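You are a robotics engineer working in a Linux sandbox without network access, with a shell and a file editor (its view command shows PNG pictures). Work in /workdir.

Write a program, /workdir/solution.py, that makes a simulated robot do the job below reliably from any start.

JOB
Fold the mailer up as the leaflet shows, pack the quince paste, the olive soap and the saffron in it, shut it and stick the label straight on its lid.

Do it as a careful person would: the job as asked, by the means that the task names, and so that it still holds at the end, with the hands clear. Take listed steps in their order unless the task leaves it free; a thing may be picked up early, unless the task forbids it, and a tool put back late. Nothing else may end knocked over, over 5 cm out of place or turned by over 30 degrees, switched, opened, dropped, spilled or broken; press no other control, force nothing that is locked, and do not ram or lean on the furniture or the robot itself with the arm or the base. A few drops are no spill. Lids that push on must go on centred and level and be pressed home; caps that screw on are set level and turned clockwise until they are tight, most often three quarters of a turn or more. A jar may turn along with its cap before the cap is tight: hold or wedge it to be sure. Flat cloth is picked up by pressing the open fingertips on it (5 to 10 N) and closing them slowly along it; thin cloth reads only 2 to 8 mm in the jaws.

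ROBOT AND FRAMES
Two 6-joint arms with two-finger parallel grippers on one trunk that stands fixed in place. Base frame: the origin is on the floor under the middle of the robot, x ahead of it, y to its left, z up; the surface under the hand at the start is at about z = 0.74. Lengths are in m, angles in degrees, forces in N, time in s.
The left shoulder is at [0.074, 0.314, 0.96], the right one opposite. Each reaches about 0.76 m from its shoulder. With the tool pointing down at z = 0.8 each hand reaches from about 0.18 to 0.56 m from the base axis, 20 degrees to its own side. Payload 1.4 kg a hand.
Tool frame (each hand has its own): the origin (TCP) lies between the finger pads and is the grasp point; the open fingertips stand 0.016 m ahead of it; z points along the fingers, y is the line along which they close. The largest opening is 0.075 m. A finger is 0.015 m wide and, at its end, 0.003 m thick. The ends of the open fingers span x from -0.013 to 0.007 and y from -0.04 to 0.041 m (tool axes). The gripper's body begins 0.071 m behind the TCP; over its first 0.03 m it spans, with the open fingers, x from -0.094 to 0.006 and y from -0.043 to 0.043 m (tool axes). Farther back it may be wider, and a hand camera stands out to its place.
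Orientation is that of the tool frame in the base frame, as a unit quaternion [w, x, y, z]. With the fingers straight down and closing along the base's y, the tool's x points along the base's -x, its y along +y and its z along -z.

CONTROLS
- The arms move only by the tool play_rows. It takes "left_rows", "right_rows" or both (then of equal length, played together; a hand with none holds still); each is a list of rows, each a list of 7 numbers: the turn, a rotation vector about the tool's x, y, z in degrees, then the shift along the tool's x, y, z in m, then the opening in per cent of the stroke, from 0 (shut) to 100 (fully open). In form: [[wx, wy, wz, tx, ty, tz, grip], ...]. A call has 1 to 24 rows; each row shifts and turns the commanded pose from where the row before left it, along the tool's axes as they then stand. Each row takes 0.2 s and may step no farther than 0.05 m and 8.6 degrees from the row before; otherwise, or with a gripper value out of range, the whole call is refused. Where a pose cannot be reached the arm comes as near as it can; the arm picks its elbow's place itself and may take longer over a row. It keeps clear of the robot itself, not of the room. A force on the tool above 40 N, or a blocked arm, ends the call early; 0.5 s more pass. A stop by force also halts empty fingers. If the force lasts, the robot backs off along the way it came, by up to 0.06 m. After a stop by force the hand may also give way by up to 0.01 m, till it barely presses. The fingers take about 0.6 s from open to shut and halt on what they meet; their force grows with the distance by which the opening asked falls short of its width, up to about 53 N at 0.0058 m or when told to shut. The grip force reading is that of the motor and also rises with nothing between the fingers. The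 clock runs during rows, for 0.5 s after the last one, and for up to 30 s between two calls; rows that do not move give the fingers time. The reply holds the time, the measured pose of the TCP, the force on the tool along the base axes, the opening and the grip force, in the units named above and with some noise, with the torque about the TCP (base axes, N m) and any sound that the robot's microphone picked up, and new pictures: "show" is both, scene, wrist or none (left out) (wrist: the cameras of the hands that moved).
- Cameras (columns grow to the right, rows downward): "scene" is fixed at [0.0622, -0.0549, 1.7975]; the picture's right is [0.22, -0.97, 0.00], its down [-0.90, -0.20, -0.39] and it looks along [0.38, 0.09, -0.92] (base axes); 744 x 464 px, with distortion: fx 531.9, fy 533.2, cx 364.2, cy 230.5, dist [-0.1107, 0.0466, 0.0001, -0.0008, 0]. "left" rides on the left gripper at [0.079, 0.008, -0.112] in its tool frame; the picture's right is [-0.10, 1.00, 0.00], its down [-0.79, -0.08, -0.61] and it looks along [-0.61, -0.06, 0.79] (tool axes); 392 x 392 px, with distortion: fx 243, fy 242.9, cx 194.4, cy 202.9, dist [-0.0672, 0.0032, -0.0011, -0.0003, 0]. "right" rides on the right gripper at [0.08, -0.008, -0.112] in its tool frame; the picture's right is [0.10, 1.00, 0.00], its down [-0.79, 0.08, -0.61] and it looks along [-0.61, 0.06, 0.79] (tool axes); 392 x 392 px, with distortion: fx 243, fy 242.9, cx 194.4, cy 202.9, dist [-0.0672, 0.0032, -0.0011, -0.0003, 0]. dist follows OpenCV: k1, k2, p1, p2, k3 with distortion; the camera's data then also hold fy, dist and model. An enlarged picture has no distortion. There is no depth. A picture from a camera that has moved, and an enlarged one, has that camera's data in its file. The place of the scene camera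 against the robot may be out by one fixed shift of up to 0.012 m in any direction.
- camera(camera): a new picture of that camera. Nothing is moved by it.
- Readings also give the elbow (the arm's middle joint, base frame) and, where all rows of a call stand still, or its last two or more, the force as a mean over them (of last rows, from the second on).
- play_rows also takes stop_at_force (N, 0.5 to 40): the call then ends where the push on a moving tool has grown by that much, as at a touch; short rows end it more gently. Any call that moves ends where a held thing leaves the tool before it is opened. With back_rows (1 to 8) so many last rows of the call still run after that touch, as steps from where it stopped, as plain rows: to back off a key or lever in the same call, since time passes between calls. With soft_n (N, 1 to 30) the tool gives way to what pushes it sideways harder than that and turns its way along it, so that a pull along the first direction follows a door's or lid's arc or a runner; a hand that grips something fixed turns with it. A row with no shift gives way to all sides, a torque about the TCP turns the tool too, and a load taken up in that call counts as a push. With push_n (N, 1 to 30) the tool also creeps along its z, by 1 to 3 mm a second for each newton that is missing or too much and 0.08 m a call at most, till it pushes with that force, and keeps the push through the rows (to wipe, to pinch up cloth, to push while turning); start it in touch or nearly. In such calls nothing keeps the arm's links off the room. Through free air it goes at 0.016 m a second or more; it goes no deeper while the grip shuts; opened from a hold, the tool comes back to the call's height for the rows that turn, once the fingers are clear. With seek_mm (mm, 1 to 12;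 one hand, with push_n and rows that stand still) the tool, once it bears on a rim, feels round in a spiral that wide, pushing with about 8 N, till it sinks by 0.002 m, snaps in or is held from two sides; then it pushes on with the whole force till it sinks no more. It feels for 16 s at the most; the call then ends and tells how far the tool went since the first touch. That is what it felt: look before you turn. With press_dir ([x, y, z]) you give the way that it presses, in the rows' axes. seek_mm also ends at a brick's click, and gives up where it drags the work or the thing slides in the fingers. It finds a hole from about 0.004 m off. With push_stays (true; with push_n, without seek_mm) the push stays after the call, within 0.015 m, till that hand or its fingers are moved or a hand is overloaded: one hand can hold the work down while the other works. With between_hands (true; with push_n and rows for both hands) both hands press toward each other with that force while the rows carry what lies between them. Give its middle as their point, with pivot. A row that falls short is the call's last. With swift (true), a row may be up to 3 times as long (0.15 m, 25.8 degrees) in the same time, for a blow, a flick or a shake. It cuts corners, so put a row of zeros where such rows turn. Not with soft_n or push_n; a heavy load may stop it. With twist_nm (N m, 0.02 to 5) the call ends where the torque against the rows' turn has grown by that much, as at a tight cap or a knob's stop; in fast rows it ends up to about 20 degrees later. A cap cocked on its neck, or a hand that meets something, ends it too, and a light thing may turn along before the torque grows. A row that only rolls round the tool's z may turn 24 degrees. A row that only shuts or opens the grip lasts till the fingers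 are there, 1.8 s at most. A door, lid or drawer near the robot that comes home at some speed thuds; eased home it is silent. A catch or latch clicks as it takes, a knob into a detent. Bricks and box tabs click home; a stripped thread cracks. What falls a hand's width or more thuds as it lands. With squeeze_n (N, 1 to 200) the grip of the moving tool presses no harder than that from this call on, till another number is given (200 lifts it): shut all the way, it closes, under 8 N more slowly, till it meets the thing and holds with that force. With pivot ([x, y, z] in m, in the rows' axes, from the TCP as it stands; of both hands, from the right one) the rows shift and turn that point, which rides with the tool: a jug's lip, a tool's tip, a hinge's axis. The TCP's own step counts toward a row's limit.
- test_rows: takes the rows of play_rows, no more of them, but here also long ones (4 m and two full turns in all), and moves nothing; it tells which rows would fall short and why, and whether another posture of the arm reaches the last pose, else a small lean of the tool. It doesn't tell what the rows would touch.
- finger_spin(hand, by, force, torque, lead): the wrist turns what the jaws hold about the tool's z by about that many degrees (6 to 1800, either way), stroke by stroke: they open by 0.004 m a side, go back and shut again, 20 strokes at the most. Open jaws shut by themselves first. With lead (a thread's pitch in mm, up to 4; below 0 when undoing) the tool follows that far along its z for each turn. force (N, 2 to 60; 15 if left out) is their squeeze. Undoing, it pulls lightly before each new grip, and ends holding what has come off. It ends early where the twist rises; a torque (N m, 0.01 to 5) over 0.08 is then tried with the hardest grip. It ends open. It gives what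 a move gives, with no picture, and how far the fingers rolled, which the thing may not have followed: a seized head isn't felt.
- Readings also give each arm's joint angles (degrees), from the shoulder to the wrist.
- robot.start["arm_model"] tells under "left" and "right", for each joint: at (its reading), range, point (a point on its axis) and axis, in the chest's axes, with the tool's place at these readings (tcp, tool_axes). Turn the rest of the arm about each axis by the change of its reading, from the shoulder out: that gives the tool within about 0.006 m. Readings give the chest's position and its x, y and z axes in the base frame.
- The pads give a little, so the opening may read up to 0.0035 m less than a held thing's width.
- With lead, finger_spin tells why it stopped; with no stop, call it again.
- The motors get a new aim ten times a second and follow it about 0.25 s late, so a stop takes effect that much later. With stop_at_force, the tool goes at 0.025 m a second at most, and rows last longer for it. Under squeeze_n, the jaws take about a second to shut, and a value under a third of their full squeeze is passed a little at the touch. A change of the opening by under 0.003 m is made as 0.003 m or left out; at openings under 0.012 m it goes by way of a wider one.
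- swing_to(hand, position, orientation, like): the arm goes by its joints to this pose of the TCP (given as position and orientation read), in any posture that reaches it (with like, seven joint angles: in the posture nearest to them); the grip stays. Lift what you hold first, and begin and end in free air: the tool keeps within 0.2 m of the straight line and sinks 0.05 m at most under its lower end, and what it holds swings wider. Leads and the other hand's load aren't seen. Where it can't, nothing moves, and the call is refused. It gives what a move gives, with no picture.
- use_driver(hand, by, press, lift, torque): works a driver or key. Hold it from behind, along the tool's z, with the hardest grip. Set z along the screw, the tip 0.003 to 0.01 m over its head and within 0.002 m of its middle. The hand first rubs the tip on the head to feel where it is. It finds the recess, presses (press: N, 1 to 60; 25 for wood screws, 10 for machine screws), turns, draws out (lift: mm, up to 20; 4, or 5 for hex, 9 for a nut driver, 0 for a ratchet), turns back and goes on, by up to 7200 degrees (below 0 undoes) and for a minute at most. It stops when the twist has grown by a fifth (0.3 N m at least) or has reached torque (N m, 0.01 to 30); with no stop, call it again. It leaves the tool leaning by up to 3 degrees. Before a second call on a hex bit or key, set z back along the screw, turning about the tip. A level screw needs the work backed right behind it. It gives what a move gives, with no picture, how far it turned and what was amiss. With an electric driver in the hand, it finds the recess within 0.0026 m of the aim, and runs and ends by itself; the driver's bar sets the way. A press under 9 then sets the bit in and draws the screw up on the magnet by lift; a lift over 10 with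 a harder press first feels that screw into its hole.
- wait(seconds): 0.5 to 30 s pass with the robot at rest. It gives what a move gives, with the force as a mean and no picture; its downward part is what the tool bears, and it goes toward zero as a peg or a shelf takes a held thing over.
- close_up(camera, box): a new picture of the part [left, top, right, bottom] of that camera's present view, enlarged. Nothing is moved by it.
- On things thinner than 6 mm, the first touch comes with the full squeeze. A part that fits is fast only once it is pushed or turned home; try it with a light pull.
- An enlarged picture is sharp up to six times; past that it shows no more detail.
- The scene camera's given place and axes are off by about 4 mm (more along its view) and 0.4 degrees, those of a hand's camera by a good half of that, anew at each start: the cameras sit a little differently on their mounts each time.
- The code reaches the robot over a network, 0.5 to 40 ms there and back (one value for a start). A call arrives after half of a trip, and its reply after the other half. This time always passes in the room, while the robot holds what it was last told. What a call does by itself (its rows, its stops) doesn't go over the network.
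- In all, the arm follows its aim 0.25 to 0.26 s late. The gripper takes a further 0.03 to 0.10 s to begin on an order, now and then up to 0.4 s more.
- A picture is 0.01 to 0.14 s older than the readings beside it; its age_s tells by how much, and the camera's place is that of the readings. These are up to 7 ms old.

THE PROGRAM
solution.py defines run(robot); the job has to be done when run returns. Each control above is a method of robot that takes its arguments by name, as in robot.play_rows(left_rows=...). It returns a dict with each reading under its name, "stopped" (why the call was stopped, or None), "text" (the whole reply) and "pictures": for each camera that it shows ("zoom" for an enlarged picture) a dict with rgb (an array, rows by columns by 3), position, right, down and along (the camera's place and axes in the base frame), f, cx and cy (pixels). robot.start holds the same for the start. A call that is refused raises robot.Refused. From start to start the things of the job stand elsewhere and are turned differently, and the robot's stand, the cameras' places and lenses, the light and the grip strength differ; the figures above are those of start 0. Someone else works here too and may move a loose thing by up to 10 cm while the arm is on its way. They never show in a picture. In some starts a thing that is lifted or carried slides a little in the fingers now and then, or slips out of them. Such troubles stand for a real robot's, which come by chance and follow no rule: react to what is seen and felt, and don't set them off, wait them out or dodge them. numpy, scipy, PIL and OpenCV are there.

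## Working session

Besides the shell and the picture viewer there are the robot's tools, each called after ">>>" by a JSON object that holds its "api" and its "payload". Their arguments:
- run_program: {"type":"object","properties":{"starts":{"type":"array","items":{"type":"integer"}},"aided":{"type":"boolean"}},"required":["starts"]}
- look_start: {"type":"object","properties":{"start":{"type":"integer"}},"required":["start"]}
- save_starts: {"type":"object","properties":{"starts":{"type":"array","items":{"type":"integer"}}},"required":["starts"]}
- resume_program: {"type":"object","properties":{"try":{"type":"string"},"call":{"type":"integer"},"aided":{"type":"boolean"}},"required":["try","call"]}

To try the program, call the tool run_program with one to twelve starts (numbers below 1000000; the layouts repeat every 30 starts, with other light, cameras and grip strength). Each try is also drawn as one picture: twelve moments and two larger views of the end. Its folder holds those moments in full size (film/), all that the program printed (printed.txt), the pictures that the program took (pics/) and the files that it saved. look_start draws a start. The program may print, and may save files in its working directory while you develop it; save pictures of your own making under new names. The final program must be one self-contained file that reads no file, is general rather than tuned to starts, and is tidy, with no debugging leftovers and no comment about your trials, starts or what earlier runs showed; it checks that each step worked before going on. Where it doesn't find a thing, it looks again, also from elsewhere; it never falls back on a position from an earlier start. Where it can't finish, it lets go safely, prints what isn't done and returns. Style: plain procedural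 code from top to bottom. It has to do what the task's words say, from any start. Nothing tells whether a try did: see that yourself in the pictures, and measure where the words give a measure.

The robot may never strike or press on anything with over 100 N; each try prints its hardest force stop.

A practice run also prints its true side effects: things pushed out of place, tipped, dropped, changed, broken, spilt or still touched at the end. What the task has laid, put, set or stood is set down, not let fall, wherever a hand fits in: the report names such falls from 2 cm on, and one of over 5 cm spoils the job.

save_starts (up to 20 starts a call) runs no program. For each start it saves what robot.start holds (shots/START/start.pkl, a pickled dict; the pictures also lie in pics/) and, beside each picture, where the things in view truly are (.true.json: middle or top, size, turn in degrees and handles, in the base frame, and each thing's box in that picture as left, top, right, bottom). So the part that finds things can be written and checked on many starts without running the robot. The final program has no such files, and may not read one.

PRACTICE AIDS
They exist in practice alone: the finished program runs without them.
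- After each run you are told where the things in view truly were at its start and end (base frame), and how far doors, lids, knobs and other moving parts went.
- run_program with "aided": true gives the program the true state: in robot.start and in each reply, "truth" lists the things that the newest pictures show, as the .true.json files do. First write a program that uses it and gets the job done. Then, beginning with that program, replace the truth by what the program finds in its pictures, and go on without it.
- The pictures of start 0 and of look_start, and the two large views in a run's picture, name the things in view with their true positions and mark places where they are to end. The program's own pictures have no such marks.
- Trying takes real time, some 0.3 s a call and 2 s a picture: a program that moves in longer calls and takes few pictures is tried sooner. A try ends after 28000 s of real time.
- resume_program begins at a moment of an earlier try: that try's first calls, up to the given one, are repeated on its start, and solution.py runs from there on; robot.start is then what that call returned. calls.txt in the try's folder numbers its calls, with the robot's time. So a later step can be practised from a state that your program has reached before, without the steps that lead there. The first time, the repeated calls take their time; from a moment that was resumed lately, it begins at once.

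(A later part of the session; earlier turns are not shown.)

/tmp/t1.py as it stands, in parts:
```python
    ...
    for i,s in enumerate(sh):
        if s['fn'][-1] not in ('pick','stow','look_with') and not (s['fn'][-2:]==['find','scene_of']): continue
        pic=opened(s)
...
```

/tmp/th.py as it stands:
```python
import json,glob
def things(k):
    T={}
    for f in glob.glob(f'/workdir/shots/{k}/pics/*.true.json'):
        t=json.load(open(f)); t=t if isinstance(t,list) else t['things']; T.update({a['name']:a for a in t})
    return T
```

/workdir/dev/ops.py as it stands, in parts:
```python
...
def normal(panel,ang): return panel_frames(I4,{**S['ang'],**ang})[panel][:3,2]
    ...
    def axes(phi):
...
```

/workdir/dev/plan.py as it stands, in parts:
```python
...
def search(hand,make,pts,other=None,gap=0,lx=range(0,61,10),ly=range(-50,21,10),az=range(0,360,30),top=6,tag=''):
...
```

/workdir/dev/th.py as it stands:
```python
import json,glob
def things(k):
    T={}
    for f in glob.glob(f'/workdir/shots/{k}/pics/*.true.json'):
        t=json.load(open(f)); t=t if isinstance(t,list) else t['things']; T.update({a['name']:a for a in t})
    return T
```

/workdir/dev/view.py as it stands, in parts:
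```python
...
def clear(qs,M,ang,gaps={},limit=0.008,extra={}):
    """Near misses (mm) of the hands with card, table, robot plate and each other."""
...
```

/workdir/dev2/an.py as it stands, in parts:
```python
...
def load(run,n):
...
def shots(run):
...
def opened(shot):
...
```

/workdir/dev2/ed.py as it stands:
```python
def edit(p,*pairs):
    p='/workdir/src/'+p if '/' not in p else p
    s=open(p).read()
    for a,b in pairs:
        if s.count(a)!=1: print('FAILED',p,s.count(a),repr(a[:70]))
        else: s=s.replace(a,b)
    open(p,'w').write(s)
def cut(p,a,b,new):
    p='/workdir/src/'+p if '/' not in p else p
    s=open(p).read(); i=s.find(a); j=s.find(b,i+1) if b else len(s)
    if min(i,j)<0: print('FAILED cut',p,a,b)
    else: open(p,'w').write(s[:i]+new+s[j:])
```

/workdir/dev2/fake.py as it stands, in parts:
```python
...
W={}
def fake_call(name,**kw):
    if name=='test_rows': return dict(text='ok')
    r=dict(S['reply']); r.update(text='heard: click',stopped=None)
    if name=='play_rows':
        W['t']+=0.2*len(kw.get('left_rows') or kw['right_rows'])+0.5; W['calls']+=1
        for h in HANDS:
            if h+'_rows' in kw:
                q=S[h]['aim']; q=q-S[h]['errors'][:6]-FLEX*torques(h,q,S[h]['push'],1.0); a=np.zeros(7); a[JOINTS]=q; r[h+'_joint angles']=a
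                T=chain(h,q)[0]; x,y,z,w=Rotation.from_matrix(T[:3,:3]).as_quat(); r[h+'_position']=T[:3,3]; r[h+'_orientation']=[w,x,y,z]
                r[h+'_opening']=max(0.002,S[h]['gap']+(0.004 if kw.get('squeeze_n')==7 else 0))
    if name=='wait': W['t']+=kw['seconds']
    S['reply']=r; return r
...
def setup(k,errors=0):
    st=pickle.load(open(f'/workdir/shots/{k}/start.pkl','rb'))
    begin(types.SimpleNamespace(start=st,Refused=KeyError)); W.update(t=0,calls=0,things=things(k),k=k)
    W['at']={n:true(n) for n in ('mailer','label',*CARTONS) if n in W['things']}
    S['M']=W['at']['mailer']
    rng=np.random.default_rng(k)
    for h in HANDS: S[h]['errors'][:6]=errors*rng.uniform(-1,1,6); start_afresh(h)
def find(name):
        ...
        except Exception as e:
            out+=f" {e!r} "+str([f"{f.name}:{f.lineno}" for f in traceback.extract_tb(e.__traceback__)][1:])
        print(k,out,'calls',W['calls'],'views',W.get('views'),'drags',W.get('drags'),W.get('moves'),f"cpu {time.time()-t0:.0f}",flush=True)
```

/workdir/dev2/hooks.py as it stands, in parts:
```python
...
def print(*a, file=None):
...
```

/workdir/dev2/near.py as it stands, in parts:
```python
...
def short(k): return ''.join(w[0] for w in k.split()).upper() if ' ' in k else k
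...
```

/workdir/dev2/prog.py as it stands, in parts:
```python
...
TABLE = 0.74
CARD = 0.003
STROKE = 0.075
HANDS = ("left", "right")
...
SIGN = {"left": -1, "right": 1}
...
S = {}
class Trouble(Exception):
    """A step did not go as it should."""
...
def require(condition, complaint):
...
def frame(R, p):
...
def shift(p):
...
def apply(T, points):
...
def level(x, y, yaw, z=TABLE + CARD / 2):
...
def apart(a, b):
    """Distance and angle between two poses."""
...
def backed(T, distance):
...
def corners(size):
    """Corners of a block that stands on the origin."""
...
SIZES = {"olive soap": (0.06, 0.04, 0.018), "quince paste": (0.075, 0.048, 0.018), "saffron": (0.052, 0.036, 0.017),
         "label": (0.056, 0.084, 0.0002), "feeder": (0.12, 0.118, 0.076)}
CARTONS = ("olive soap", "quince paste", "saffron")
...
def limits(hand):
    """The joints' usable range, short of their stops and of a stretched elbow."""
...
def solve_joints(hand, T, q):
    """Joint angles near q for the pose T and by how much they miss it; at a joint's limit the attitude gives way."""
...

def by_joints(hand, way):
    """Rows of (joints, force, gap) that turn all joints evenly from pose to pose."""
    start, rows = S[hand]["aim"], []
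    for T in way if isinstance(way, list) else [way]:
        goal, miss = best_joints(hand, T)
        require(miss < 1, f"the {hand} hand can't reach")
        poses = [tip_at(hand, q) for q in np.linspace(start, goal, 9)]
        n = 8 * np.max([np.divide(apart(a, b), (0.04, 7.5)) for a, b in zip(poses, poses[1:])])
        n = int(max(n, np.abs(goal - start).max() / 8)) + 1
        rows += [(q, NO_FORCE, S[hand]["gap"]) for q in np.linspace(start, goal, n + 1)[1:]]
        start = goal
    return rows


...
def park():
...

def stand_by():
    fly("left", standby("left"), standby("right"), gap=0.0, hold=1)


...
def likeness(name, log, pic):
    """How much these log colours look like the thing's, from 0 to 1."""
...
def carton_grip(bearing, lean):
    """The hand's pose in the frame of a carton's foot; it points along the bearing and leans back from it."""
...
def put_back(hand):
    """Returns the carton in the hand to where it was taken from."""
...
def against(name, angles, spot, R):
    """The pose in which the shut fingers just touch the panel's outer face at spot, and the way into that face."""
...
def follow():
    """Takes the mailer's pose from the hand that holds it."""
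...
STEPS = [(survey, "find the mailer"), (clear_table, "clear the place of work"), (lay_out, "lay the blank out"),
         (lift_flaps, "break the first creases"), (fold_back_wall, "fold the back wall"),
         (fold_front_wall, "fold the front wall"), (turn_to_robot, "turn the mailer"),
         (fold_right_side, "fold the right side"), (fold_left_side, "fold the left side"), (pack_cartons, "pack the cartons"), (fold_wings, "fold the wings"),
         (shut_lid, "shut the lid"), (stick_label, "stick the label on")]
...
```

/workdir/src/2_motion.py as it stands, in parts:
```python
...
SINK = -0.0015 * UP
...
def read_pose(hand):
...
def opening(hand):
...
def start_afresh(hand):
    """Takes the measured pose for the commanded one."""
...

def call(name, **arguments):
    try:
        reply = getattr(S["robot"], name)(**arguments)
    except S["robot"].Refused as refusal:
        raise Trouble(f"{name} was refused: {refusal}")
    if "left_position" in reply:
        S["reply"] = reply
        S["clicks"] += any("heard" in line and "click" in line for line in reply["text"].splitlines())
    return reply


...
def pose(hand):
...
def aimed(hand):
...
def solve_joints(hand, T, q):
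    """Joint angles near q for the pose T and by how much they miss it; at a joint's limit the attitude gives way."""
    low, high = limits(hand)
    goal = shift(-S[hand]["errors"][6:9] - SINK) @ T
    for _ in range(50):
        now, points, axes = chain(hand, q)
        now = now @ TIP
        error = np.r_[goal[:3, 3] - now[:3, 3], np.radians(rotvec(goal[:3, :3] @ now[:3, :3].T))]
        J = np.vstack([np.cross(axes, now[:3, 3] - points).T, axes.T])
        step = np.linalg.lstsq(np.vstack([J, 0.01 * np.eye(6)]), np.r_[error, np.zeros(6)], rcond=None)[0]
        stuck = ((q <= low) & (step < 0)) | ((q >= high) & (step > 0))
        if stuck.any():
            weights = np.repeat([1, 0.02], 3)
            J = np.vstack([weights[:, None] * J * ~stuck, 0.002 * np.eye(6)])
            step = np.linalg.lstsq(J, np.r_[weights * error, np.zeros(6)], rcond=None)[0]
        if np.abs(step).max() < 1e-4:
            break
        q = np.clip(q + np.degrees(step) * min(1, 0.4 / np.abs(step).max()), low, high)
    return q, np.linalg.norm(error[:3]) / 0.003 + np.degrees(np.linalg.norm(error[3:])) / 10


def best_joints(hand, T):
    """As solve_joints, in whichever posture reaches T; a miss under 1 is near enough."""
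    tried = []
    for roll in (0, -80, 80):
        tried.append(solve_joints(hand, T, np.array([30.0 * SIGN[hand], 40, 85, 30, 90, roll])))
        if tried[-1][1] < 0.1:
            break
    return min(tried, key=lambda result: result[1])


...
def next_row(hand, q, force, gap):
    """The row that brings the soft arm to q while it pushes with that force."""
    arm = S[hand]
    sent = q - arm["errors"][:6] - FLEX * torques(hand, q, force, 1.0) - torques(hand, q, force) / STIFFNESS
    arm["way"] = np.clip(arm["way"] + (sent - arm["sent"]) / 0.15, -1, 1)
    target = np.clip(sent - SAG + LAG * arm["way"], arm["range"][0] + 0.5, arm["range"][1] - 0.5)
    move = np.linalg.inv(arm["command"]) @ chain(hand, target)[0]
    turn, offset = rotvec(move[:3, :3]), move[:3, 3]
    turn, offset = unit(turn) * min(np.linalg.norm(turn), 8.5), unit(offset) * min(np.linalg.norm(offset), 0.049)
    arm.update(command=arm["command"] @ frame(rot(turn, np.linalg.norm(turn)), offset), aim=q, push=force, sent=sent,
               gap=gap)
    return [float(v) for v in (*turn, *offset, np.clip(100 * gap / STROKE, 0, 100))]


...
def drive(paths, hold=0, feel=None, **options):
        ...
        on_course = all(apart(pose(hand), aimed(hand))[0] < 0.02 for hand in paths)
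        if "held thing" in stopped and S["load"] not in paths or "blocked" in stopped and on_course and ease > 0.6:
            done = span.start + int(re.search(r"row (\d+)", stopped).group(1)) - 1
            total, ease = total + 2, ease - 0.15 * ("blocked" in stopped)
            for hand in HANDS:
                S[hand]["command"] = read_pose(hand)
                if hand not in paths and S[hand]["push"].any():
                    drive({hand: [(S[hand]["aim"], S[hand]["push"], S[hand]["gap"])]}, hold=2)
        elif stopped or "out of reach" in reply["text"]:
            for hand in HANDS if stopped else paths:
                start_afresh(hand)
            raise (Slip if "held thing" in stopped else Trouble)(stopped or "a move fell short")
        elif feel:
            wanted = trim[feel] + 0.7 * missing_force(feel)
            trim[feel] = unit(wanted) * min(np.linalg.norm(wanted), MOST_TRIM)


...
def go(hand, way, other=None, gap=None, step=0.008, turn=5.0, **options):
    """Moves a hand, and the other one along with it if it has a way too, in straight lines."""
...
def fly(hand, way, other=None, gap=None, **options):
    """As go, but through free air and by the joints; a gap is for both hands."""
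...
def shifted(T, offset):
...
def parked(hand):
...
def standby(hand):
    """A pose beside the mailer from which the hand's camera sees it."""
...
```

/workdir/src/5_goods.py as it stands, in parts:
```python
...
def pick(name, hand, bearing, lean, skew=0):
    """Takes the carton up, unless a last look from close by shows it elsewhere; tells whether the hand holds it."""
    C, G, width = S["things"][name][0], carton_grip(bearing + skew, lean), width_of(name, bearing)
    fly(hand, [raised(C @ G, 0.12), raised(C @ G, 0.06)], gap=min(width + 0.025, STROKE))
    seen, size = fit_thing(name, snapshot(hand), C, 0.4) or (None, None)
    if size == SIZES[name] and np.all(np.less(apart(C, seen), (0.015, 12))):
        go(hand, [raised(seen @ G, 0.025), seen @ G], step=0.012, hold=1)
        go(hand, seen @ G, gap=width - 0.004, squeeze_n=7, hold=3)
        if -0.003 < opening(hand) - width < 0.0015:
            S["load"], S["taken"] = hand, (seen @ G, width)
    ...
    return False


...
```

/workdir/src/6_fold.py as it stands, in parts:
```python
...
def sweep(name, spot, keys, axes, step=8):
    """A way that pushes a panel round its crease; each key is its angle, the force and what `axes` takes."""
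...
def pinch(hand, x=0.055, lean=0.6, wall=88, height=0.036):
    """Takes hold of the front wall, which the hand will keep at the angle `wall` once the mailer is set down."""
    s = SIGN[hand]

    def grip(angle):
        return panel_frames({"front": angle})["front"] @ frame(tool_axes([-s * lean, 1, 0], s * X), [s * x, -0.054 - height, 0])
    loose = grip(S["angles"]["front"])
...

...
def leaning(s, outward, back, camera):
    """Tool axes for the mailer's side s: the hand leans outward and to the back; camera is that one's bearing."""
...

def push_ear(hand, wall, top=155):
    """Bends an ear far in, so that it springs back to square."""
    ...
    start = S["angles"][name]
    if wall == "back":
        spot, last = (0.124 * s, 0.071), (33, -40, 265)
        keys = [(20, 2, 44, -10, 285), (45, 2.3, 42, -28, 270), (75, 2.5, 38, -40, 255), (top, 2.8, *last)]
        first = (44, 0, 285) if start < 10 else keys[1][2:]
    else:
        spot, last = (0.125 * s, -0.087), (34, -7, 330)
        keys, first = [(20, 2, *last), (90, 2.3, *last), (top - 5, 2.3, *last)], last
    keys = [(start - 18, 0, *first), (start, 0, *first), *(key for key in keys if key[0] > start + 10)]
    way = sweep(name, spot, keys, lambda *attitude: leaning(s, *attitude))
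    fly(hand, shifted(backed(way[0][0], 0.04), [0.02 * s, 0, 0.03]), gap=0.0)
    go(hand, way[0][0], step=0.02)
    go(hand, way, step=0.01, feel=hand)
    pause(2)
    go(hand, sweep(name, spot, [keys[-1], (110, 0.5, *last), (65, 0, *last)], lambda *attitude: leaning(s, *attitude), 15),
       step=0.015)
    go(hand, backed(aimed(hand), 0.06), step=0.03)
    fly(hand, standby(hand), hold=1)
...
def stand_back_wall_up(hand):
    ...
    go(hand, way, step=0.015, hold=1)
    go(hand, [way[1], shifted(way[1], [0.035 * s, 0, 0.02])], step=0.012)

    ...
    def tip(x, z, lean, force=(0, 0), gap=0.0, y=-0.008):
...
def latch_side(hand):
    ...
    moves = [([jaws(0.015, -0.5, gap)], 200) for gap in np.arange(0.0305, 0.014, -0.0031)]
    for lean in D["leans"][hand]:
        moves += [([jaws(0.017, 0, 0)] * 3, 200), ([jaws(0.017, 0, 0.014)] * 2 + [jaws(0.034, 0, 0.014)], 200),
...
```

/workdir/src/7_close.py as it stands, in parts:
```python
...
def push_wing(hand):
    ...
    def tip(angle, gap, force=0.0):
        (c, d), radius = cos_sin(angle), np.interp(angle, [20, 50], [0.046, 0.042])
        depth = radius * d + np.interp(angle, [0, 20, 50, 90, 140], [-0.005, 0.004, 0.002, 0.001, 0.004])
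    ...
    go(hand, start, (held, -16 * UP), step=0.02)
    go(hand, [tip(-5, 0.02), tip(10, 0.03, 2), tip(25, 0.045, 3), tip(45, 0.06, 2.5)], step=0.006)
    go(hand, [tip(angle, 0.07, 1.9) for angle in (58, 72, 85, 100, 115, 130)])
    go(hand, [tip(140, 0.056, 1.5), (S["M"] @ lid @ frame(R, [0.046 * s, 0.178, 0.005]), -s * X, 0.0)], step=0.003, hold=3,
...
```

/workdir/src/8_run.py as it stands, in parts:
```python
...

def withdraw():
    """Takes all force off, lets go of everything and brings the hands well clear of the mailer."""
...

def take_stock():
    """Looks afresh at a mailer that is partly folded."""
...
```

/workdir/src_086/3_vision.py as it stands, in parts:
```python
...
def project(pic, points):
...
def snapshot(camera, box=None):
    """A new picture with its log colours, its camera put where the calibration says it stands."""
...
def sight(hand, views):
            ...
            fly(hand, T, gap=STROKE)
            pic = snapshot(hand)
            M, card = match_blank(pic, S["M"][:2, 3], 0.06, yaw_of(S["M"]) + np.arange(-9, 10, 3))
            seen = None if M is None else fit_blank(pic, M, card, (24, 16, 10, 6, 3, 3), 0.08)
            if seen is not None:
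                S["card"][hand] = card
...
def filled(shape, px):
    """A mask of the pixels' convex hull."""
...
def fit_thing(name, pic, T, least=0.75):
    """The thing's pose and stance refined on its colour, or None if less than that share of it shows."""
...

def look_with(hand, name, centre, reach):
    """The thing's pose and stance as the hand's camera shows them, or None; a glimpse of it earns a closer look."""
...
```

```bash
cd /workdir; sed -i "s/if s\['fn'\]\[-1\] not in/if not s['fn'] or s['fn'][-1] not in/" /tmp/t1.py; python3 /tmp/t1.py
```

```text
olive soap 173 median [ 82. -16.  46. -18.  34.  45.]
   ('scene', '085_start15', 20) [  0  -8 -13 -68  29  36]
   ('scene', '085_start15', 31) [  0   0  -8 -85  29  36]
   ('scene', '086_start10', 119) [ 0 17 32  9 33 44]
   ('scene', '086_start15', 20) [  0  -8 -13 -71  29  36]
   ('right', '086_start15', 141) [   0    6    9 -121   32   45]
   ('right', '086_start15', 145) [   0    2    5 -126   31   40]
   ('scene', '086_start15', 164) [ 0 12 16 -9 29 36]
   ('scene', '094_start15', 20) [  0  -8 -13 -68  29  36]
   ('scene', '095_start15', 20) [  0  -8 -13 -69  29  36]
   ('scene', '096_start15', 20) [  0  -8 -13 -70  29  36]
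   ('right', '096_start15', 142) [   0    6    9 -123   32   45]
   ('right', '096_start15', 145) [   0    1    5 -126   31   40]
   ('scene', '096_start15', 166) [  0  -8 -11  41  29  36]
   ('scene', '096_start28', 132) [ 0 25 39  9 41 51]
quince paste 188 median [ 99.  43. 100.  30.  36.  47.]
   ('scene', '085_start15', 20) [  0  -6 -11 -75  29  36]
   ('scene', '086_start10', 119) [ 0 17 33  9 33 44]
   ('scene', '086_start15', 20) [  0  -4 -11 -77  29  36]
   ('right', '086_start15', 141) [   0    7   10 -120   32   45]
   ('right', '086_start15', 145) [  0  13  15 -97  31  40]
   ('scene', '086_start15', 164) [  0   2  -7 -78  29  36]
   ('scene', '094_start15', 20) [  0  -5 -11 -75  29  36]
   ('scene', '095_start15', 20) [  0  -5 -11 -74  29  36]
   ('scene', '096_start15', 20) [  0  -6 -12 -77  29  36]
   ('right', '096_start15', 142) [   0    7    9 -120   32   45]
   ('right', '096_start15', 145) [   0   10   12 -100   31   40]
   ('scene', '096_start15', 166) [  0  -8 -11  40  29  36]
   ('scene', '096_start28', 132) [ 0 25 38  8 41 51]
   ('right', '096_start6', 98) [  0  32  42 -36  39  47]
saffron 88 median [85. 90. 18. 16. 34. 45.]
   ('scene', '086_start10', 119) [ 0 17 33  9 33 44]
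   ('scene', '086_start15', 164) [  0  -8 -10 -87  29  36]
   ('scene', '096_start15', 166) [  0  -8 -11  41  29  36]
   ('right', '096_start19', 126) [15 26 28 11 32 38]
   ('right', '096_start28', 112) [18 36 32 27 33 41]
   ('right', '096_start6', 99) [25 35 30 13 33 41]
   ('right', '096_start15', 146) [26 34 26 10 31 42]
   ('right', '096_start7', 106) [51 52 16  5 33 43]
   ('right', '096_start19', 48) [53 58 11  9 34 44]
   ('right', '095_start19', 34) [56 60 10  9 34 44]
   ('right', '095_start19', 48) [59 60 11  9 34 45]
   ('right', '086_start15', 145) [60 68 16 25 31 40]
   ('scene', '086_start15', 28) [ 61 118  24  29  29  35]
   ('right', '096_start19', 34) [63 61 11  8 34 45]
```

```bash
cd /workdir; cat > /tmp/t2.py <<'E'
import sys; sys.path[:0]=["/workdir/dev2"]
from an import *
rows=pickle.load(open('/tmp/col.pkl','rb'))
ims=[]
for name in CARTONS:
    r=sorted([x for x in rows if x[0]==name and x[7]>0 and x[1]!='scene' and x[4]<0.7],key=lambda x:x[4])
    last=None;n=0
    for x in r:
        if x[2]==last or n>=5: continue
        last=x[2];n+=1
        print(x[:4],np.round(np.array(x[4:])*100).astype(int))
        pic=opened(shots(x[2])[x[3]]); like=likeness(name,pic['log'],pic)
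        ims.append(cv2.resize(np.vstack([pic['rgb'][:260,:,::-1],np.uint8(np.dstack([like[:260]]*3)*255)]),None,fx=.7,fy=.7))
ims+= [ims[0]*0]*(-len(ims)%5)
cv2.imwrite('/tmp/z.png',np.vstack([np.hstack(ims[i:i+5]) for i in range(0,len(ims),5)]))
E
python3 /tmp/t2.py
```

```text
('olive soap', 'left', '096_start11', 48) [ 4 -6 22 11 38 47]
('quince paste', 'left', '085_start2', 48) [ 5 37 39 28 39 46]
('quince paste', 'left', '096_start19', 113) [19 42 68 33 38 48]
('quince paste', 'left', '096_start7', 93) [33 35 60 37 35 42]
('quince paste', 'left', '086_start10', 94) [39 47 69 25 39 49]
('quince paste', 'left', '094_start2', 20) [39 41 85 28 38 50]
('saffron', 'right', '096_start19', 126) [15 26 28 11 32 38]
('saffron', 'right', '096_start28', 112) [18 36 32 27 33 41]
('saffron', 'right', '096_start6', 99) [25 35 30 13 33 41]
('saffron', 'right', '096_start15', 146) [26 34 26 10 31 42]
('saffron', 'right', '096_start7', 106) [51 52 16  5 33 43]
```

View /tmp/z.png

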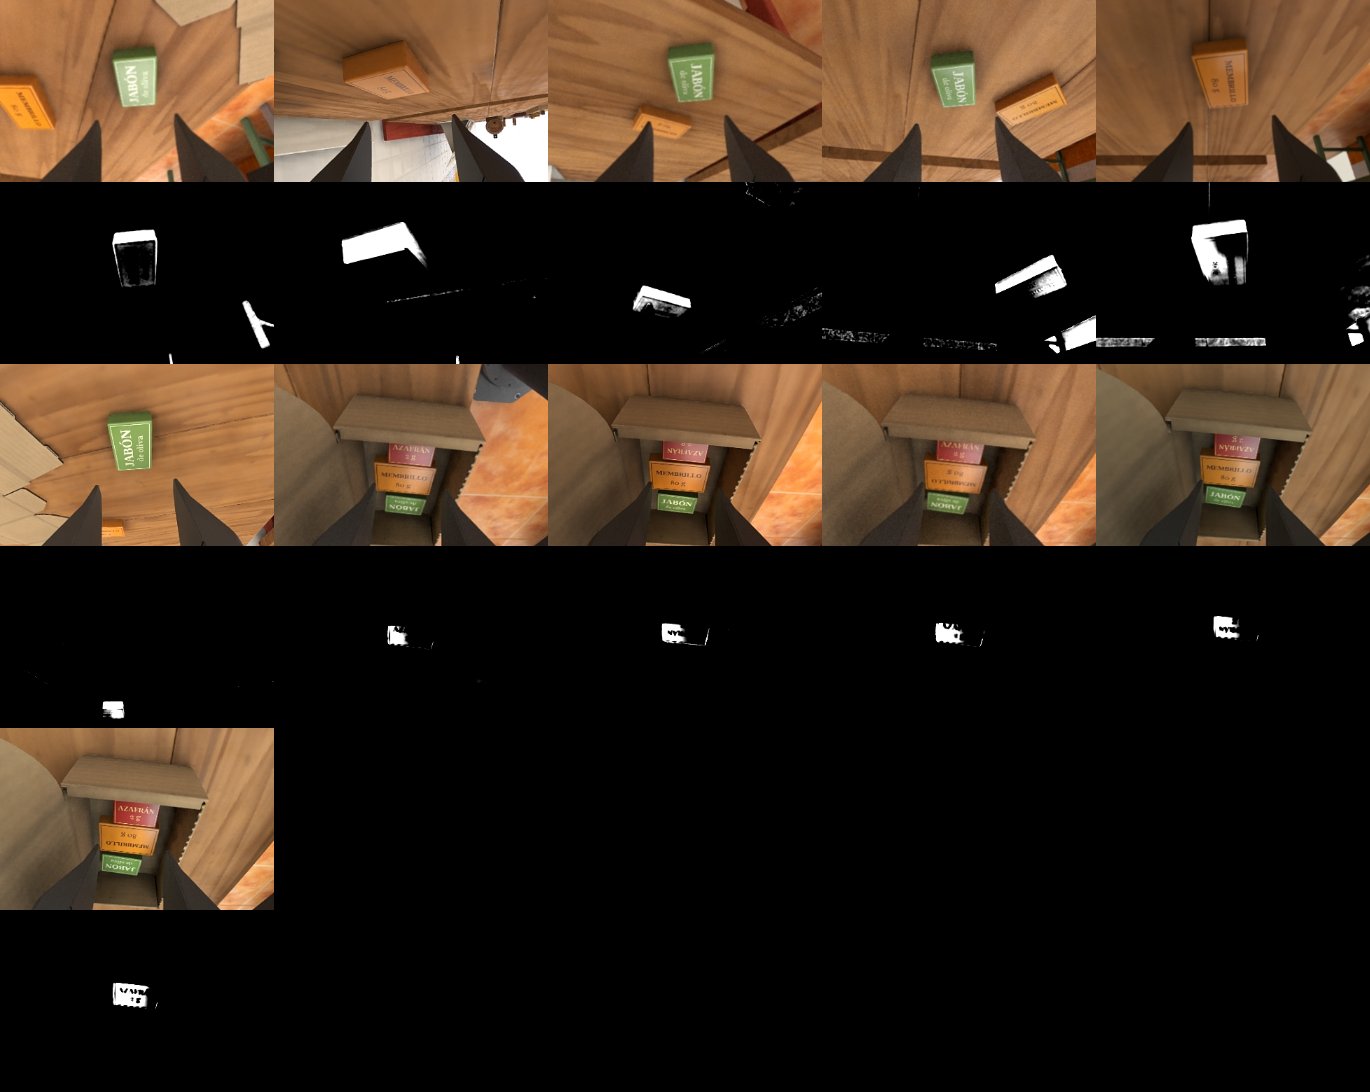

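```bash
cd /workdir; grep -h "out of reach" runs/096_start3/calls_log.txt | cut -c1-400 | head -3; cat > /tmp/e.py <<'E'
import sys; sys.path[:0]=['/workdir/dev2']
from ed import *
edit('3_vision.py',('''def look_with(hand''','''def still_there(name, pic, T):
    """Whether the thing's colour shows at T and not beside it; glare may wash out that of its top."""
    like = likeness(name, pic["log"], pic)
    near, far = (filled(like.shape, project(pic, apply(T, corners(np.add(SIZES[name], (margin, margin, 0))))))
                 for margin in (0.014, 0.05))
    return like[near > 0].sum() > max(0.05 * near.sum(), 3 * like[far > near].sum())


def look_with(hand'''))
edit('5_goods.py',('''    seen, size = fit_thing(name, snapshot(hand), C, 0.4) or (None, None)
    if size == SIZES[name] and np.all(np.less(apart(C, seen), (0.015, 12))):
''','''    pic = snapshot(hand)
    seen, size = fit_thing(name, pic, C, 0.7) or (C, still_there(name, pic, C) and SIZES[name])
    if size == SIZES[name] and np.all(np.less(apart(C, seen), (0.015, 12))):
'''))
edit('6_fold.py',('D["leans"][hand]','(0, -8) * 5'))
cut('6_fold.py','    if wall == "back":\n        spot, last','    fly(hand, shifted(backed(way[0][0], 0.04)','''    if wall == "back":
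        spot, first = (0.124 * s, 0.071), (52, 0, 275) if start < 10 else (48, -30, 250)
        keys = [(20, 2, 52, -10, 260), (45, 2.3, 48, -30, 250), (65, 2.5, 45, -38, 250), (100, 2.6, 38, -48, 250),
                (125, 2.7, 36, -50, 258), (155, 2.8, 30, -50, 268)]
    else:
        spot, first = (0.125 * s, -0.087), (34, -7, 330)
        keys = [(20, 2, *first), (65, 2.3, *first), (110, 2.3, *first), (150, 2.3, *first)]
    forth = [(start - 18, 0, *first), (start, 0, *first), *(key for key in keys if key[0] > start + 10)]
    back = [keys[-1], *((angle, 0, *attitude) for angle, _, *attitude in keys[-2::-1] if angle > 60)]
    way = sweep(name, spot, forth, lambda *attitude: leaning(s, *attitude))
''')
edit('6_fold.py',('def push_ear(hand, wall, top=155)','def push_ear(hand, wall)'),
('''    go(hand, sweep(name, spot, [keys[-1], (110, 0.5, *last), (65, 0, *last)], lambda *attitude: leaning(s, *attitude), 15),
       step=0.015)
''','''    go(hand, sweep(name, spot, back, lambda *attitude: leaning(s, *attitude), 15), step=0.015)
'''))
edit('7_close.py',('np.interp(angle, [20, 50], [0.046, 0.042])','np.interp(angle, [60, 90], [0.04, 0.042])'),
('tip(45, 0.06, 2.5)], step=0.006)','tip(45, 0.06, 2.5)], step=0.006, feel=hand)'),
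('for angle in (58, 72, 85, 100, 115, 130)])','for angle in (58, 72, 85, 100, 115, 130)], feel=hand)'))
edit('2_motion.py',('''def call(name, **arguments):''','''def settle(hand):
    """Makes the robot, too, take the measured pose for the commanded one."""
    start_afresh(hand)
    call("swing_to", hand=hand, **{argument: [float(v) for v in S["reply"][f"{hand}_{reading}"]] for argument, reading in
                                   (("position", "position"), ("orientation", "orientation"), ("like", "joint angles"))})


def call(name, **arguments):'''))
E
python3 /tmp/e.py; sed -n '/^def push_ear/,/^def fold_ears/p' src/6_fold.py; grep -n "swing_to" -B6 -A6 dev/motion.py | head -50
```

```text
  !! 848 let_go:1551   right hand out of reach, approached as far as the arm can: row 1 (row 1: the arm can't take that pose from this posture; short by 0.0 m and 3.0 degrees)
def push_ear(hand, wall):
    """Bends an ear far in, so that it springs back to square."""
    s, name = SIGN[hand], f"{hand} {wall} ear"
    start = S["angles"][name]
    if wall == "back":
        spot, first = (0.124 * s, 0.071), (52, 0, 275) if start < 10 else (48, -30, 250)
        keys = [(20, 2, 52, -10, 260), (45, 2.3, 48, -30, 250), (65, 2.5, 45, -38, 250), (100, 2.6, 38, -48, 250),
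                (125, 2.7, 36, -50, 258), (155, 2.8, 30, -50, 268)]
    else:
        spot, first = (0.125 * s, -0.087), (34, -7, 330)
        keys = [(20, 2, *first), (65, 2.3, *first), (110, 2.3, *first), (150, 2.3, *first)]
    forth = [(start - 18, 0, *first), (start, 0, *first), *(key for key in keys if key[0] > start + 10)]
    back = [keys[-1], *((angle, 0, *attitude) for angle, _, *attitude in keys[-2::-1] if angle > 60)]
    way = sweep(name, spot, forth, lambda *attitude: leaning(s, *attitude))
    fly(hand, shifted(backed(way[0][0], 0.04), [0.02 * s, 0, 0.03]), gap=0.0)
    go(hand, way[0][0], step=0.02)
    go(hand, way, step=0.01, feel=hand)
    pause(2)
    go(hand, sweep(name, spot, back, lambda *attitude: leaning(s, *attitude), 15), step=0.015)
    go(hand, backed(aimed(hand), 0.06), step=0.03)
    fly(hand, standby(hand), hold=1)


def fold_ears(hand):
278-
279-
280-def resync(hand):
281-    """Makes the robot's commanded pose the one on record again."""
282-    T = S["cmd"][hand]
283-    x, y, z, w = Rotation.from_matrix(T[:3, :3]).as_quat()
284:    call("swing_to", hand=hand, position=T[:3, 3].tolist(), orientation=[w, x, y, z], like=S["reply"][hand + "_joint angles"])
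```

```bash
cd /workdir; cat > /tmp/e.py <<'E'
import sys; sys.path[:0]=['/workdir/dev2']
from ed import *
cut('2_motion.py','def settle(hand)','def call(name','''def settle(hand):
    """Makes the measured pose the commanded one, for the robot too."""
    S[hand]["command"], reading = read_pose(hand), S["reply"]
    call("swing_to", hand=hand, position=list(reading[hand + "_position"]), orientation=list(reading[hand + "_orientation"]),
         like=list(reading[hand + "_joint angles"]))


''')
edit('2_motion.py',('arm["range"][0] + 0.5, arm["range"][1] - 0.5','arm["range"][0] + 1.2, arm["range"][1] - 1.2'),
('''        elif stopped or "out of reach" in reply["text"]:
            for hand in HANDS if stopped else paths:
                start_afresh(hand)
            raise (Slip if "held thing" in stopped else Trouble)(stopped or "a move fell short")
''','''        elif stopped:
            for hand in HANDS:
                start_afresh(hand)
            raise (Slip if "held thing" in stopped else Trouble)(stopped)
        elif short := re.search(r"out of reach.*?row (\\d+)", reply["text"]):
            done, total, ease = span.start + int(short.group(1)), total + 2, ease - 0.15
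            for hand in paths:
                settle(hand)
            require(ease > 0.5, "a move fell short")
'''))
cut('8_run.py','def withdraw','def take_stock','''def retreat(hand):
    """Brings a hand up over the mailer's height and out to its own side."""
    T = aimed(hand)
    spot = np.clip(T[:2, 3], (0.27, -0.4), (0.42, 0.5))
    highs = [frame(P[:3, :3], [*spot, TABLE + height]) for height in (0.27, 0.23, 0.19) for P in (T, standby(hand), parked(hand))]
    fly(hand, [high for high in highs if best_joints(hand, high)[1] < 1][:1] + [parked(hand)], hold=1)


def withdraw():
    """Takes all force off, lets go of everything and brings the hands well clear of the mailer."""
    if S["load"]:
        put_back(S["load"])
    for hand in sorted(HANDS, key=lambda hand: bool(S["held"]) and hand == S["held"][0]):
        T, gap = pose(hand), min(opening(hand) + 0.014, STROKE)
        start_afresh(hand)
        for move in (lambda: settle(hand), lambda: go(hand, T, gap=gap, hold=2, squeeze_n=200),
                     lambda: go(hand, backed(T, 0.06), step=0.015), lambda: retreat(hand)):
            try:
                move()
            except Trouble as trouble:
                print(f"The {hand} hand is hindered: {trouble}.")
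    S.update(held=None, load=None)


''')
edit('/workdir/dev2/fake.py',("S[h]['errors'][:6]=errors*rng.uniform(-1,1,6);","S[h]['errors'][:9]=errors*rng.uniform(-1,1,9)*np.r_[[1]*6,.004,.004,.003];"),
("rng=np.random.default_rng(k)","rng=np.random.default_rng(k); k%=30"),("f'/workdir/shots/{k}/start.pkl'","f'/workdir/shots/{k%30}/start.pkl'"),("things=things(k)","things=things(k%30)"),
("r.update(text='heard: click',stopped=None)","r.update(text='heard: click',stopped=None); S['clicks']+=1"))
E
python3 /tmp/e.py; python3 dev2/build.py -; (timeout 550 python3 dev2/fake.py "range(0,15)" 1 13 3.5 > /tmp/f1.txt &  timeout 550 python3 dev2/fake.py "range(15,30)" 1 13 3.5 > /tmp/f2.txt; wait); cat /tmp/f1.txt /tmp/f2.txt | sed -E 's/calls.*cpu/cpu/' | cut -c1-260
```

```text
0  20 52 89 143 171 180 275 371 493 565 612 675 cpu 5
1  36 68 104 158 186 195 290 386 490 561 609 673 cpu 5
2  57 103 140 194 222 233 328 424 526 598 646 710 cpu 6
3  22 70 107 161 189 198 293 388 493 565 613 676 cpu 6
4  4 52 89 142 171 180 275 370 511 583 631 694 cpu 6
5  39 72 109 162 191 200 294 390 493 564 612 676 cpu 6
6  19 68 105 159 188 197 292 387 490 562 610 675 cpu 6
7  19 83 120 174 202 211 307 402 523 595 643 706 cpu 7
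8  38 100 137 191 219 228 323 419 538 610 658 722 cpu 6
9  43 107 144 198 226 237 333 428 530 602 650 712 cpu 6
10  4 37 74 128 156 167 262 358 464 536 584 648 cpu 5
11  44 107 144 198 226 237 333 429 531 602 651 714 cpu 6
12  40 88 125 179 207 216 311 407 513 585 633 697 cpu 6
13  23 91 128 182 211 220 315 410 Trouble("the right hand can't reach") ['pack_cartons:1747', 'pack:1289', 'stowed:36', 'stow:1269', 'go:461', 'track:361', 'require:34'] cpu 4
14  39 118 155 209 238 249 343 439 541 613 661 727 cpu 6
15  39 70 107 161 189 201 296 391 496 567 615 678 cpu 5
16  38 88 125 179 207 216 311 406 512 584 632 696 cpu 6
17  56 103 140 194 222 231 327 422 526 597 645 709 cpu 7
18  38 86 123 176 205 214 309 404 507 579 627 692 cpu 6
19  61 109 146 199 228 237 332 427 530 602 650 715 cpu 8
20  22 57 94 148 176 185 280 376 478 549 598 660 cpu 6
21  44 90 127 181 209 218 313 409 511 583 631 696 cpu 6
22  38 104 141 195 223 234 329 425 530 601 649 713 cpu 6
23  20 52 90 143 172 183 278 374 478 550 598 661 cpu 5
24  42 104 141 195 223 232 327 423 526 598 646 708 cpu 6
25  56 87 125 179 207 216 311 407 510 582 630 694 cpu 6
26  43 90 127 180 209 218 313 408 529 601 649 712 cpu 6
27  22 53 90 143 172 183 278 374 484 556 604 666 cpu 5
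28  39 89 127 180 209 218 313 408 512 584 632 695 cpu 5
29  56 105 142 196 224 233 328 424 527 599 647 710 cpu 5
```

```bash
cd /workdir; cat > dev2/reach.py <<'E'
"""worst IK misses per call site under random arm errors and box poses: reach.py seeds errors"""
import sys; sys.path[:0]=['/workdir/dev2']
from fake import *
import fake, collections
R=collections.defaultdict(list); cur={}
rng=np.random.default_rng(int(sys.argv[3]) if sys.argv[3:] else 0)
def req(c,msg):
    if "can't reach" in msg:
        f=sys._getframe(1); miss=f.f_locals['miss']; hand=f.f_locals['hand']; q=f.f_locals['q' if f.f_code.co_name=='track' else 'goal']
        if miss>0.25:
            while f.f_code.co_name in('track','go','fly','by_joints','allowed','press','unpress','stand_by','park'): f=f.f_back
            lo,hi=limits(hand); js=''.join(f"{j}{'-+'[int(q[j]>=hi[j]-.01)]}" for j in range(6) if q[j]<=lo[j]+.01 or q[j]>=hi[j]-.01)
            k=(f.f_code.co_name,f.f_lineno,hand,js); cur[k]=max(cur.get(k,0),miss)
    elif not c: raise Trouble(msg)
P.require=req
def see(creases={}):
    S['angles'].update(creases)
    if S['held']: P.follow(); d=level(*rng.normal(0,.002,2),rng.normal(0,1),0)
    else: d=level(*rng.normal(0,.005,2),rng.normal(0,2),0)
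    S['M']=S['M']@d
P.see=see
for k in eval(sys.argv[1]):
    W.clear(); cur.clear()
    try:
        setup(k,float(sys.argv[2])); park()
        for step,_ in STEPS[1:]:
            if step is P.lay_out: S['M']=level(0.41+rng.uniform(-.015,.015),0.1+rng.uniform(-.015,.015),rng.uniform(-7,7)); continue
            step()
    except Exception as e: print(k,repr(e),[f"{f.name}:{f.lineno}" for f in traceback.extract_tb(e.__traceback__)][1:])
    for key,v in cur.items(): R[key].append(v)
for key,v in sorted(R.items(),key=lambda kv:kv[0][1]):
    if max(v)>0.7: print(key,len(v),'over1:',sum(x>1 for x in v),'max %.1f'%max(v))
E
(timeout 570 python3 dev2/reach.py "range(30,90)" 4.5 1 > /tmp/f1.txt &  timeout 570 python3 dev2/reach.py "range(90,150)" 4.5 2 > /tmp/f2.txt; wait); cat /tmp/f1.txt; echo; cat /tmp/f2.txt
```

```text
('stow', 1269, 'right', '2-3+') 1 over1: 1 max 1.2

('stow', 1269, 'right', '2-3+') 2 over1: 2 max 9.2
('lay_label', 1896, 'right', '2-3+') 1 over1: 1 max 6.7
('lay_label', 1897, 'right', '2-3+') 1 over1: 1 max 7.5
('lay_label', 1897, 'right', '2-') 1 over1: 1 max 1.0
```

```bash
cd /workdir; grep -n -B6 -A3 "FAIL" runs/096_start28/log.txt | cut -c1-260; ls runs/096_start28/S*.pkl | sed 's/.*\/S//' | sort -n | tr '\n' ' '; sed -n 1262,1272p dev2/prog.py;  sed -n 1893,1898p dev2/prog.py
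```

```text
59-.see @560 ls [-2.1,2.6,0.5]->[1.0,-0.1,0.1] m0.01 *LBE-29/-38 *LFE-39/-35
60-.push_ear(left,back) @560-591 531s M(419,107,-86.7) t0 mine[-0.1,-1.0,0.1] ba88 fr90 LBE85 LFE-35 li-14 RBE90 RFE90 RI99 RO90 RT80 tu16
61-.see @594 ls [0.4,-0.0,-0.1]->[-0.6,0.2,-0.4] m0.01 *LBE90/85
62-.push_ear(left,front) @594-625 559s M(419,107,-86.7) t0 mine[-0.6,0.2,-0.4] ba88 fr90 LBE85 LFE81 li-14 RBE90 RFE90 RI99 RO90 RT80 tu16
63-.see @628 ls [-1.0,0.3,-0.4]->[-0.8,-0.1,-0.3] m0.01 *LFE83/81
64-.stand_back_wall_up(left) @628-628 TROUBLE the left hand can't reach M(419,107,-86.7) t0 mine[-0.8,-0.1,-0.3] ba88 fr90 LBE85 LFE81 li-14 RBE90 RFE90 RI99 RO90 RT80 tu16
65:FAIL the left hand can't reach ['fold_left_side:1708', 'fold_side:1693', 'stand_back_wall_up:1615', 'fly:457', 'by_joints:367'] @628
66-PRINT Trouble: the left hand can't reach.
67-PRINT The left hand is hindered: the left hand can't reach.
68-.withdraw() @629-645 578s M(421,109,-86.7) t0 mine[1.1,-2.2,-0.3] ba88 fr90 LBE85 LFE81 li-14 RBE90 RFE90 RI99 RO90 RT80 tu16
0.pkl 106.pkl 176.pkl 179.pkl 191.pkl 203.pkl 247.pkl 270.pkl 293.pkl 311.pkl 345.pkl 373.pkl 379.pkl 381.pkl 394.pkl 400.pkl 405.pkl 441.pkl 475.pkl 481.pkl 509.pkl 536.pkl 549.pkl 555.pkl 560.pkl 594.pkl 628.pkl 629.pkl 652.pkl 659.pkl 665.pkl 670.pkl 676.pkl 704.pkl 739.pkl 752.pkl 758.pkl 768.pkl 786.pkl 802.pkl 820.pkl 836.pkl 854.pkl 870.pkl 877.pkl 883.pkl 888.pkl 908.pkl 921.pkl 927.pkl 932.pkl 952.pkl 957.pkl 971.pkl 983.pkl 1002.pkl 1014.pkl 1034.pkl 1054.pkl         return place(x, height) @ carton_grip(bearing, lean)
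    above = shifted(spot(xs[0], 0.085), -0.006 * Y)
    before = shifted(above, [SIGN[hand] * 0.03, -0.045, 0.01])
    aside = shifted(before, SIGN[hand] * 0.17 * X)
    fly(hand, aside)
    go(hand, [before, above, spot(xs[0], 0.02)], step=0.02)
    set_down(hand, [spot(xs[0], 0.002), spot(xs[-1], 0.002), spot(xs[-1], 0.0)], width_of(name, bearing))
    go(hand, spot(xs[-1], 0.075), step=0.025)
    seen = fit_thing(name, snapshot(hand), place(xs[-1], 0.0), 0.3)
    go(hand, [before, aside], step=0.025)
    park()
def lay_label(turn):
    """Lays the label down from its far end on; the left hand keeps it there while the right slides off the glue."""
    fly("right", laying(turn, 30, 30, 0.05))
    go("right", laying(turn, 30, 30, 0.008), hold=1)
    go("right", [laying(turn, slope, max(slope, 26)) for slope in (30, 20, 12, 8)], step=0.004, hold=1)
    press("left", LABEL_PLACE + 0.016 * Y, [0.6, -0.25, -0.8], 7, (0, 0, 0.04), camera=0.3 * Y - X)
```

```bash
cd /workdir; cat > /tmp/t1.py <<'E'
import sys; sys.path[:0]=["/workdir/dev2"]
from an import *
load('096_start28',628); hand='left'; s=-1
print(S[hand]['errors'][:6],S[hand]['errors'][6:9]*1000, limits(hand))
for att in ((55,-15,290),(50,-15,290),(55,-20,280),(55,-10,300),(50,-22,280)):
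    way = [against(f"{hand} wing", {"back": angle, "lid": -10}, (0.127 * s, 0.178), leaning(s, *att))[0] for angle in (62, 70, 78, 84, 90)]
    for T in (shifted(way[0], [0.035 * s, 0, 0.02]),way[0],way[-1]):
        print(att,best_joints(hand,T))
T=shifted(against(f"{hand} wing", {"back": 62, "lid": -10}, (0.127 * s, 0.178), leaning(s, 55,-15,290))[0], [0.035 * s, 0, 0.02])
for roll in (0,-80,80): print(solve_joints(hand, T, np.array([30.0 * SIGN[hand], 40, 85, 30, 90, roll])))
print(solve_joints(hand,T,S[hand]['aim']))
E
python3 /tmp/t1.py
```

```text
[ 0.4 -1.2  1.4 -2.5  3.2  2.2] [-23.7  -7.3   4.7] (array([-145.6,  -87.2,   23.4,  -88.5,    7.2, -113.8]), array([171.4, 114.8, 174.4,  83.5, 179.2, 118.2]))
(55, -15, 290) (array([-14.4,  78.8,  23.4,  83.5,  34.5, -19.9]), np.float64(1.5175790640928881))
(55, -15, 290) (array([-10.7,  70.1,  40.1,  65.4,  34.7, -13.3]), np.float64(0.0017816227566248167))
(55, -15, 290) (array([-11.6,  50.9,  71. ,  55.1,  34.6, -14.9]), np.float64(0.0010066711825286723))
(50, -15, 290) (array([-13.3,  71.3,  30.4,  75.3,  39.4, -18.3]), np.float64(0.001005871355560886))
(50, -15, 290) (array([ -9.5,  66.1,  45.5,  60.9,  39.7, -12.4]), np.float64(0.0002846809533833625))
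(50, -15, 290) (array([-10.3,  47.8,  73.7,  52. ,  39.6, -13.6]), np.float64(0.00031004128781202583))
(55, -20, 280) (array([-15. ,  69.3,  38.2,  68.9,  34.2, -10. ]), np.float64(0.0001037417721721641))
(55, -20, 280) (array([-11.2,  65.1,  51.3,  54.5,  34.6,  -3.3]), np.float64(0.00013677635958323343))
(55, -20, 280) (array([-12.2,  48.1,  77.2,  47.1,  34.5,  -5.1]), np.float64(0.00038217240647444797))
(55, -10, 300) (array([-14.1,  75.5,  23.4,  81.4,  34.9, -26.1]), np.float64(0.33246979338018523))
(55, -10, 300) (array([-10.2,  77.9,  23.4,  78.5,  34.8, -23.3]), np.float64(0.01692909823145327))
(55, -10, 300) (array([-11. ,  53.7,  64.8,  62.8,  34.8, -24.9]), np.float64(0.002525750848673825))
(50, -22, 280) (array([-14. ,  61.6,  50.9,  57.8,  39.1,  -6.4]), np.float64(0.002303232243723607))
(50, -22, 280) (array([-10.1,  59.4,  60. ,  46.3,  39.9,  -0.4]), np.float64(0.0006835445624358902))
(50, -22, 280) (array([-11. ,  43.5,  82.7,  40.5,  39.7,  -1.8]), np.float64(8.067754086296557e-05))
(array([-14.4,  78.8,  23.4,  83.5,  34.5, -19.9]), np.float64(1.5175790640928881))
(array([-14.6,  74.4,  26.6,  77.3,  34.4, -17.5]), np.float64(2.858705123716149))
(array([-16.2,  78.1,  23.4,  83.5,  25.3, -32.9]), np.float64(8.525549210076193))
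(array([-14.5,  76.2,  23.4,  80.3,  34.5, -19. ]), np.float64(0.07640331679896609))
```

```bash
cd /workdir; cat > /tmp/e.py <<'E'
import sys; sys.path[:0]=['/workdir/dev2']
from ed import *
edit('2_motion.py',('''    goal = shift(-S[hand]["errors"][6:9] - SINK) @ T
''','''    goal, tried = shift(-S[hand]["errors"][6:9] - SINK) @ T, []
'''),('''        J = np.vstack([np.cross(axes, now[:3, 3] - points).T, axes.T])
''','''        tried.append((q, np.linalg.norm(error[:3]) / 0.003 + np.degrees(np.linalg.norm(error[3:])) / 10))
        J = np.vstack([np.cross(axes, now[:3, 3] - points).T, axes.T])
'''),('''    return q, np.linalg.norm(error[:3]) / 0.003 + np.degrees(np.linalg.norm(error[3:])) / 10
''','''    return min(tried, key=lambda result: result[1])
'''))
edit('6_fold.py',('''    s = SIGN[hand]
    way = [against(f"{hand} wing", {"back": angle, "lid": -10}, (0.127 * s, 0.178), leaning(s, 55, -15, 290))[0]
           for angle in (62, 70, 78, 84, 90)]
''','''    s, start = SIGN[hand], np.clip(S["angles"]["back"] + S["angles"]["lid"] / 2 - 12, 60, 72)
    way = [against(f"{hand} wing", {"back": angle, "lid": -10}, (0.127 * s, 0.178), leaning(s, 54, -18, 284))[0]
           for angle in np.linspace(start, 90, 5)]
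'''),('[way[1], shifted(way[1], [0.035 * s, 0, 0.02])]','[way[0], shifted(way[0], [0.035 * s, 0, 0.02])]'))
edit('/workdir/dev2/reach.py',("cur[k]=max(cur.get(k,0),miss)","cur[k]=max(cur.get(k,0),miss)\n            if miss>1 and cur[k]==miss: print(W['k'],k,np.round(q),np.round(S[hand]['aim']),np.round(S[hand]['errors'][:6]),np.round(S[hand]['errors'][6:9]*1000),f.f_locals.get('turn'),round(miss,1))"))
edit('/workdir/dev2/fake.py',(".004,.004,.003",".006,.005,.003"))
E
python3 /tmp/e.py; python3 dev2/build.py -; (timeout 570 python3 dev2/reach.py "range(30,90)" 4.5 1 > /tmp/f1.txt &  timeout 570 python3 dev2/reach.py "range(90,150)" 4.5 2 > /tmp/f2.txt; wait); cat /tmp/f1.txt | cut -c1-220 | tail -30; echo; cat /tmp/f2.txt | cut -c1-220 | tail -30
```

```text
31 ('push_ear', 1616, 'left', '2-3+') [-13.  83.  24.  86.  33. -24.] [-39.  33.  90.  80.  47. -43.] [ 4. -4.  2. -0.  2. -4.] [-24. -15.  13.] None 1.5
70 ('push_ear', 1616, 'left', '2-3+') [-15.  85.  20.  90.  33. -26.] [-41.  32.  91.  82.  48. -45.] [-1.  2. -2.  4.  2. -0.] [-16. -22.   8.] None 1.3
79 Trouble('no hand gets at the saffron') ['clear_table:1246', 'req:15']
('push_ear', 1616, 'left', '2-3+') 2 over1: 2 max 1.5

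133 ('stow', 1268, 'right', '2-3+') [ 49.  70.  24.  83.  93. -33.] [ 31.  24. 101.  54.  90. -61.] [ 1.  2.  2. -3.  1. -2.] [ 0. 13. -7.] None 2.2
('stow', 1268, 'right', '2-3+') 1 over1: 1 max 2.2
```

```bash
cd /workdir; sed -n 1268p dev2/prog.py; cat > /tmp/t1.py <<'E'
import sys; sys.path[:0]=["/workdir/dev2"]
from fake import *
np.set_printoptions(precision=1,suppress=True,linewidth=200)
for k in (13,0):
    setup(k,0); S['M']=level(0.40,0.10,-92); hand='right'
    print(k,S[hand]['points'][0]*1000)
    for lean in (15,8,0):
      def spot(x,h): return S["M"] @ level(x, 0, 180 - 90, CARD / 2 + h) @ carton_grip(90, lean)
      above = shifted(spot(0.052, 0.085), -0.006 * Y); before = shifted(above, [0.03, -0.045, 0.01]); aside = shifted(before, 0.17 * X)
      print(lean,[best_joints(hand,T)[0] for T in (aside,before,above,spot(0.045,0))])
E
python3 /tmp/t1.py
```

```text
    go(hand, [before, above, spot(xs[0], 0.02)], step=0.02)
13 [  60. -300.  919.]
15 [array([ 27.7,  13.1, 116.8,  42.5,  77. , -59.5]), array([ 47.9,  34.7,  85.7,  48. ,  80.4, -39.1]), array([ 46.1,  47.8,  65.5,  55.4,  80.1, -40.9]), array([ 46.1,  56.5,  69.5,  42.7,  80.1, -40.9])]
8 [array([ 31. ,  16.4, 112.9,  46.4,  83.3, -56.7]), array([ 49.8,  40.1,  76.8,  56.8,  85.1, -38. ]), array([ 47.8,  54.9,  52.7,  66.2,  84.9, -39.9]), array([ 47.8,  62.8,  57.3,  53.8,  84.9, -39.9])]
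0 [array([ 34.5,  20.8, 108.1,  51.1,  90. , -53.5]), array([ 51.7,  47.5,  65.1,  67.4,  90. , -36.3]), array([ 49.6,  67.8,  29. ,  83.1,  90. , -38.4]), array([ 49.6,  73.8,  36.5,  69.7,  90. , -38.4])]
0 [  60.1 -300.2  919. ]
15 [array([ 27.7,  13.2, 116.7,  42.5,  77. , -59.4]), array([ 47.9,  34.7,  85.7,  48.1,  80.4, -39.1]), array([ 46.1,  47.9,  65.4,  55.4,  80. , -40.9]), array([ 46.1,  56.6,  69.4,  42.7,  80.1, -40.9])]
8 [array([ 31.1,  16.4, 112.9,  46.4,  83.3, -56.7]), array([ 49.8,  40.2,  76.7,  56.8,  85.1, -38. ]), array([ 47.8,  55. ,  52.6,  66.3,  84.8, -39.9]), array([ 47.8,  62.9,  57.2,  53.8,  84.8, -39.9])]
0 [array([ 34.6,  20.8, 108.1,  51.1,  90. , -53.4]), array([ 51.7,  47.5,  65. ,  67.5,  90. , -36.3]), array([ 49.6,  68. ,  28.7,  83.3,  90. , -38.4]), array([ 49.6,  73.9,  36.2,  69.8,  90. , -38.4])]
```

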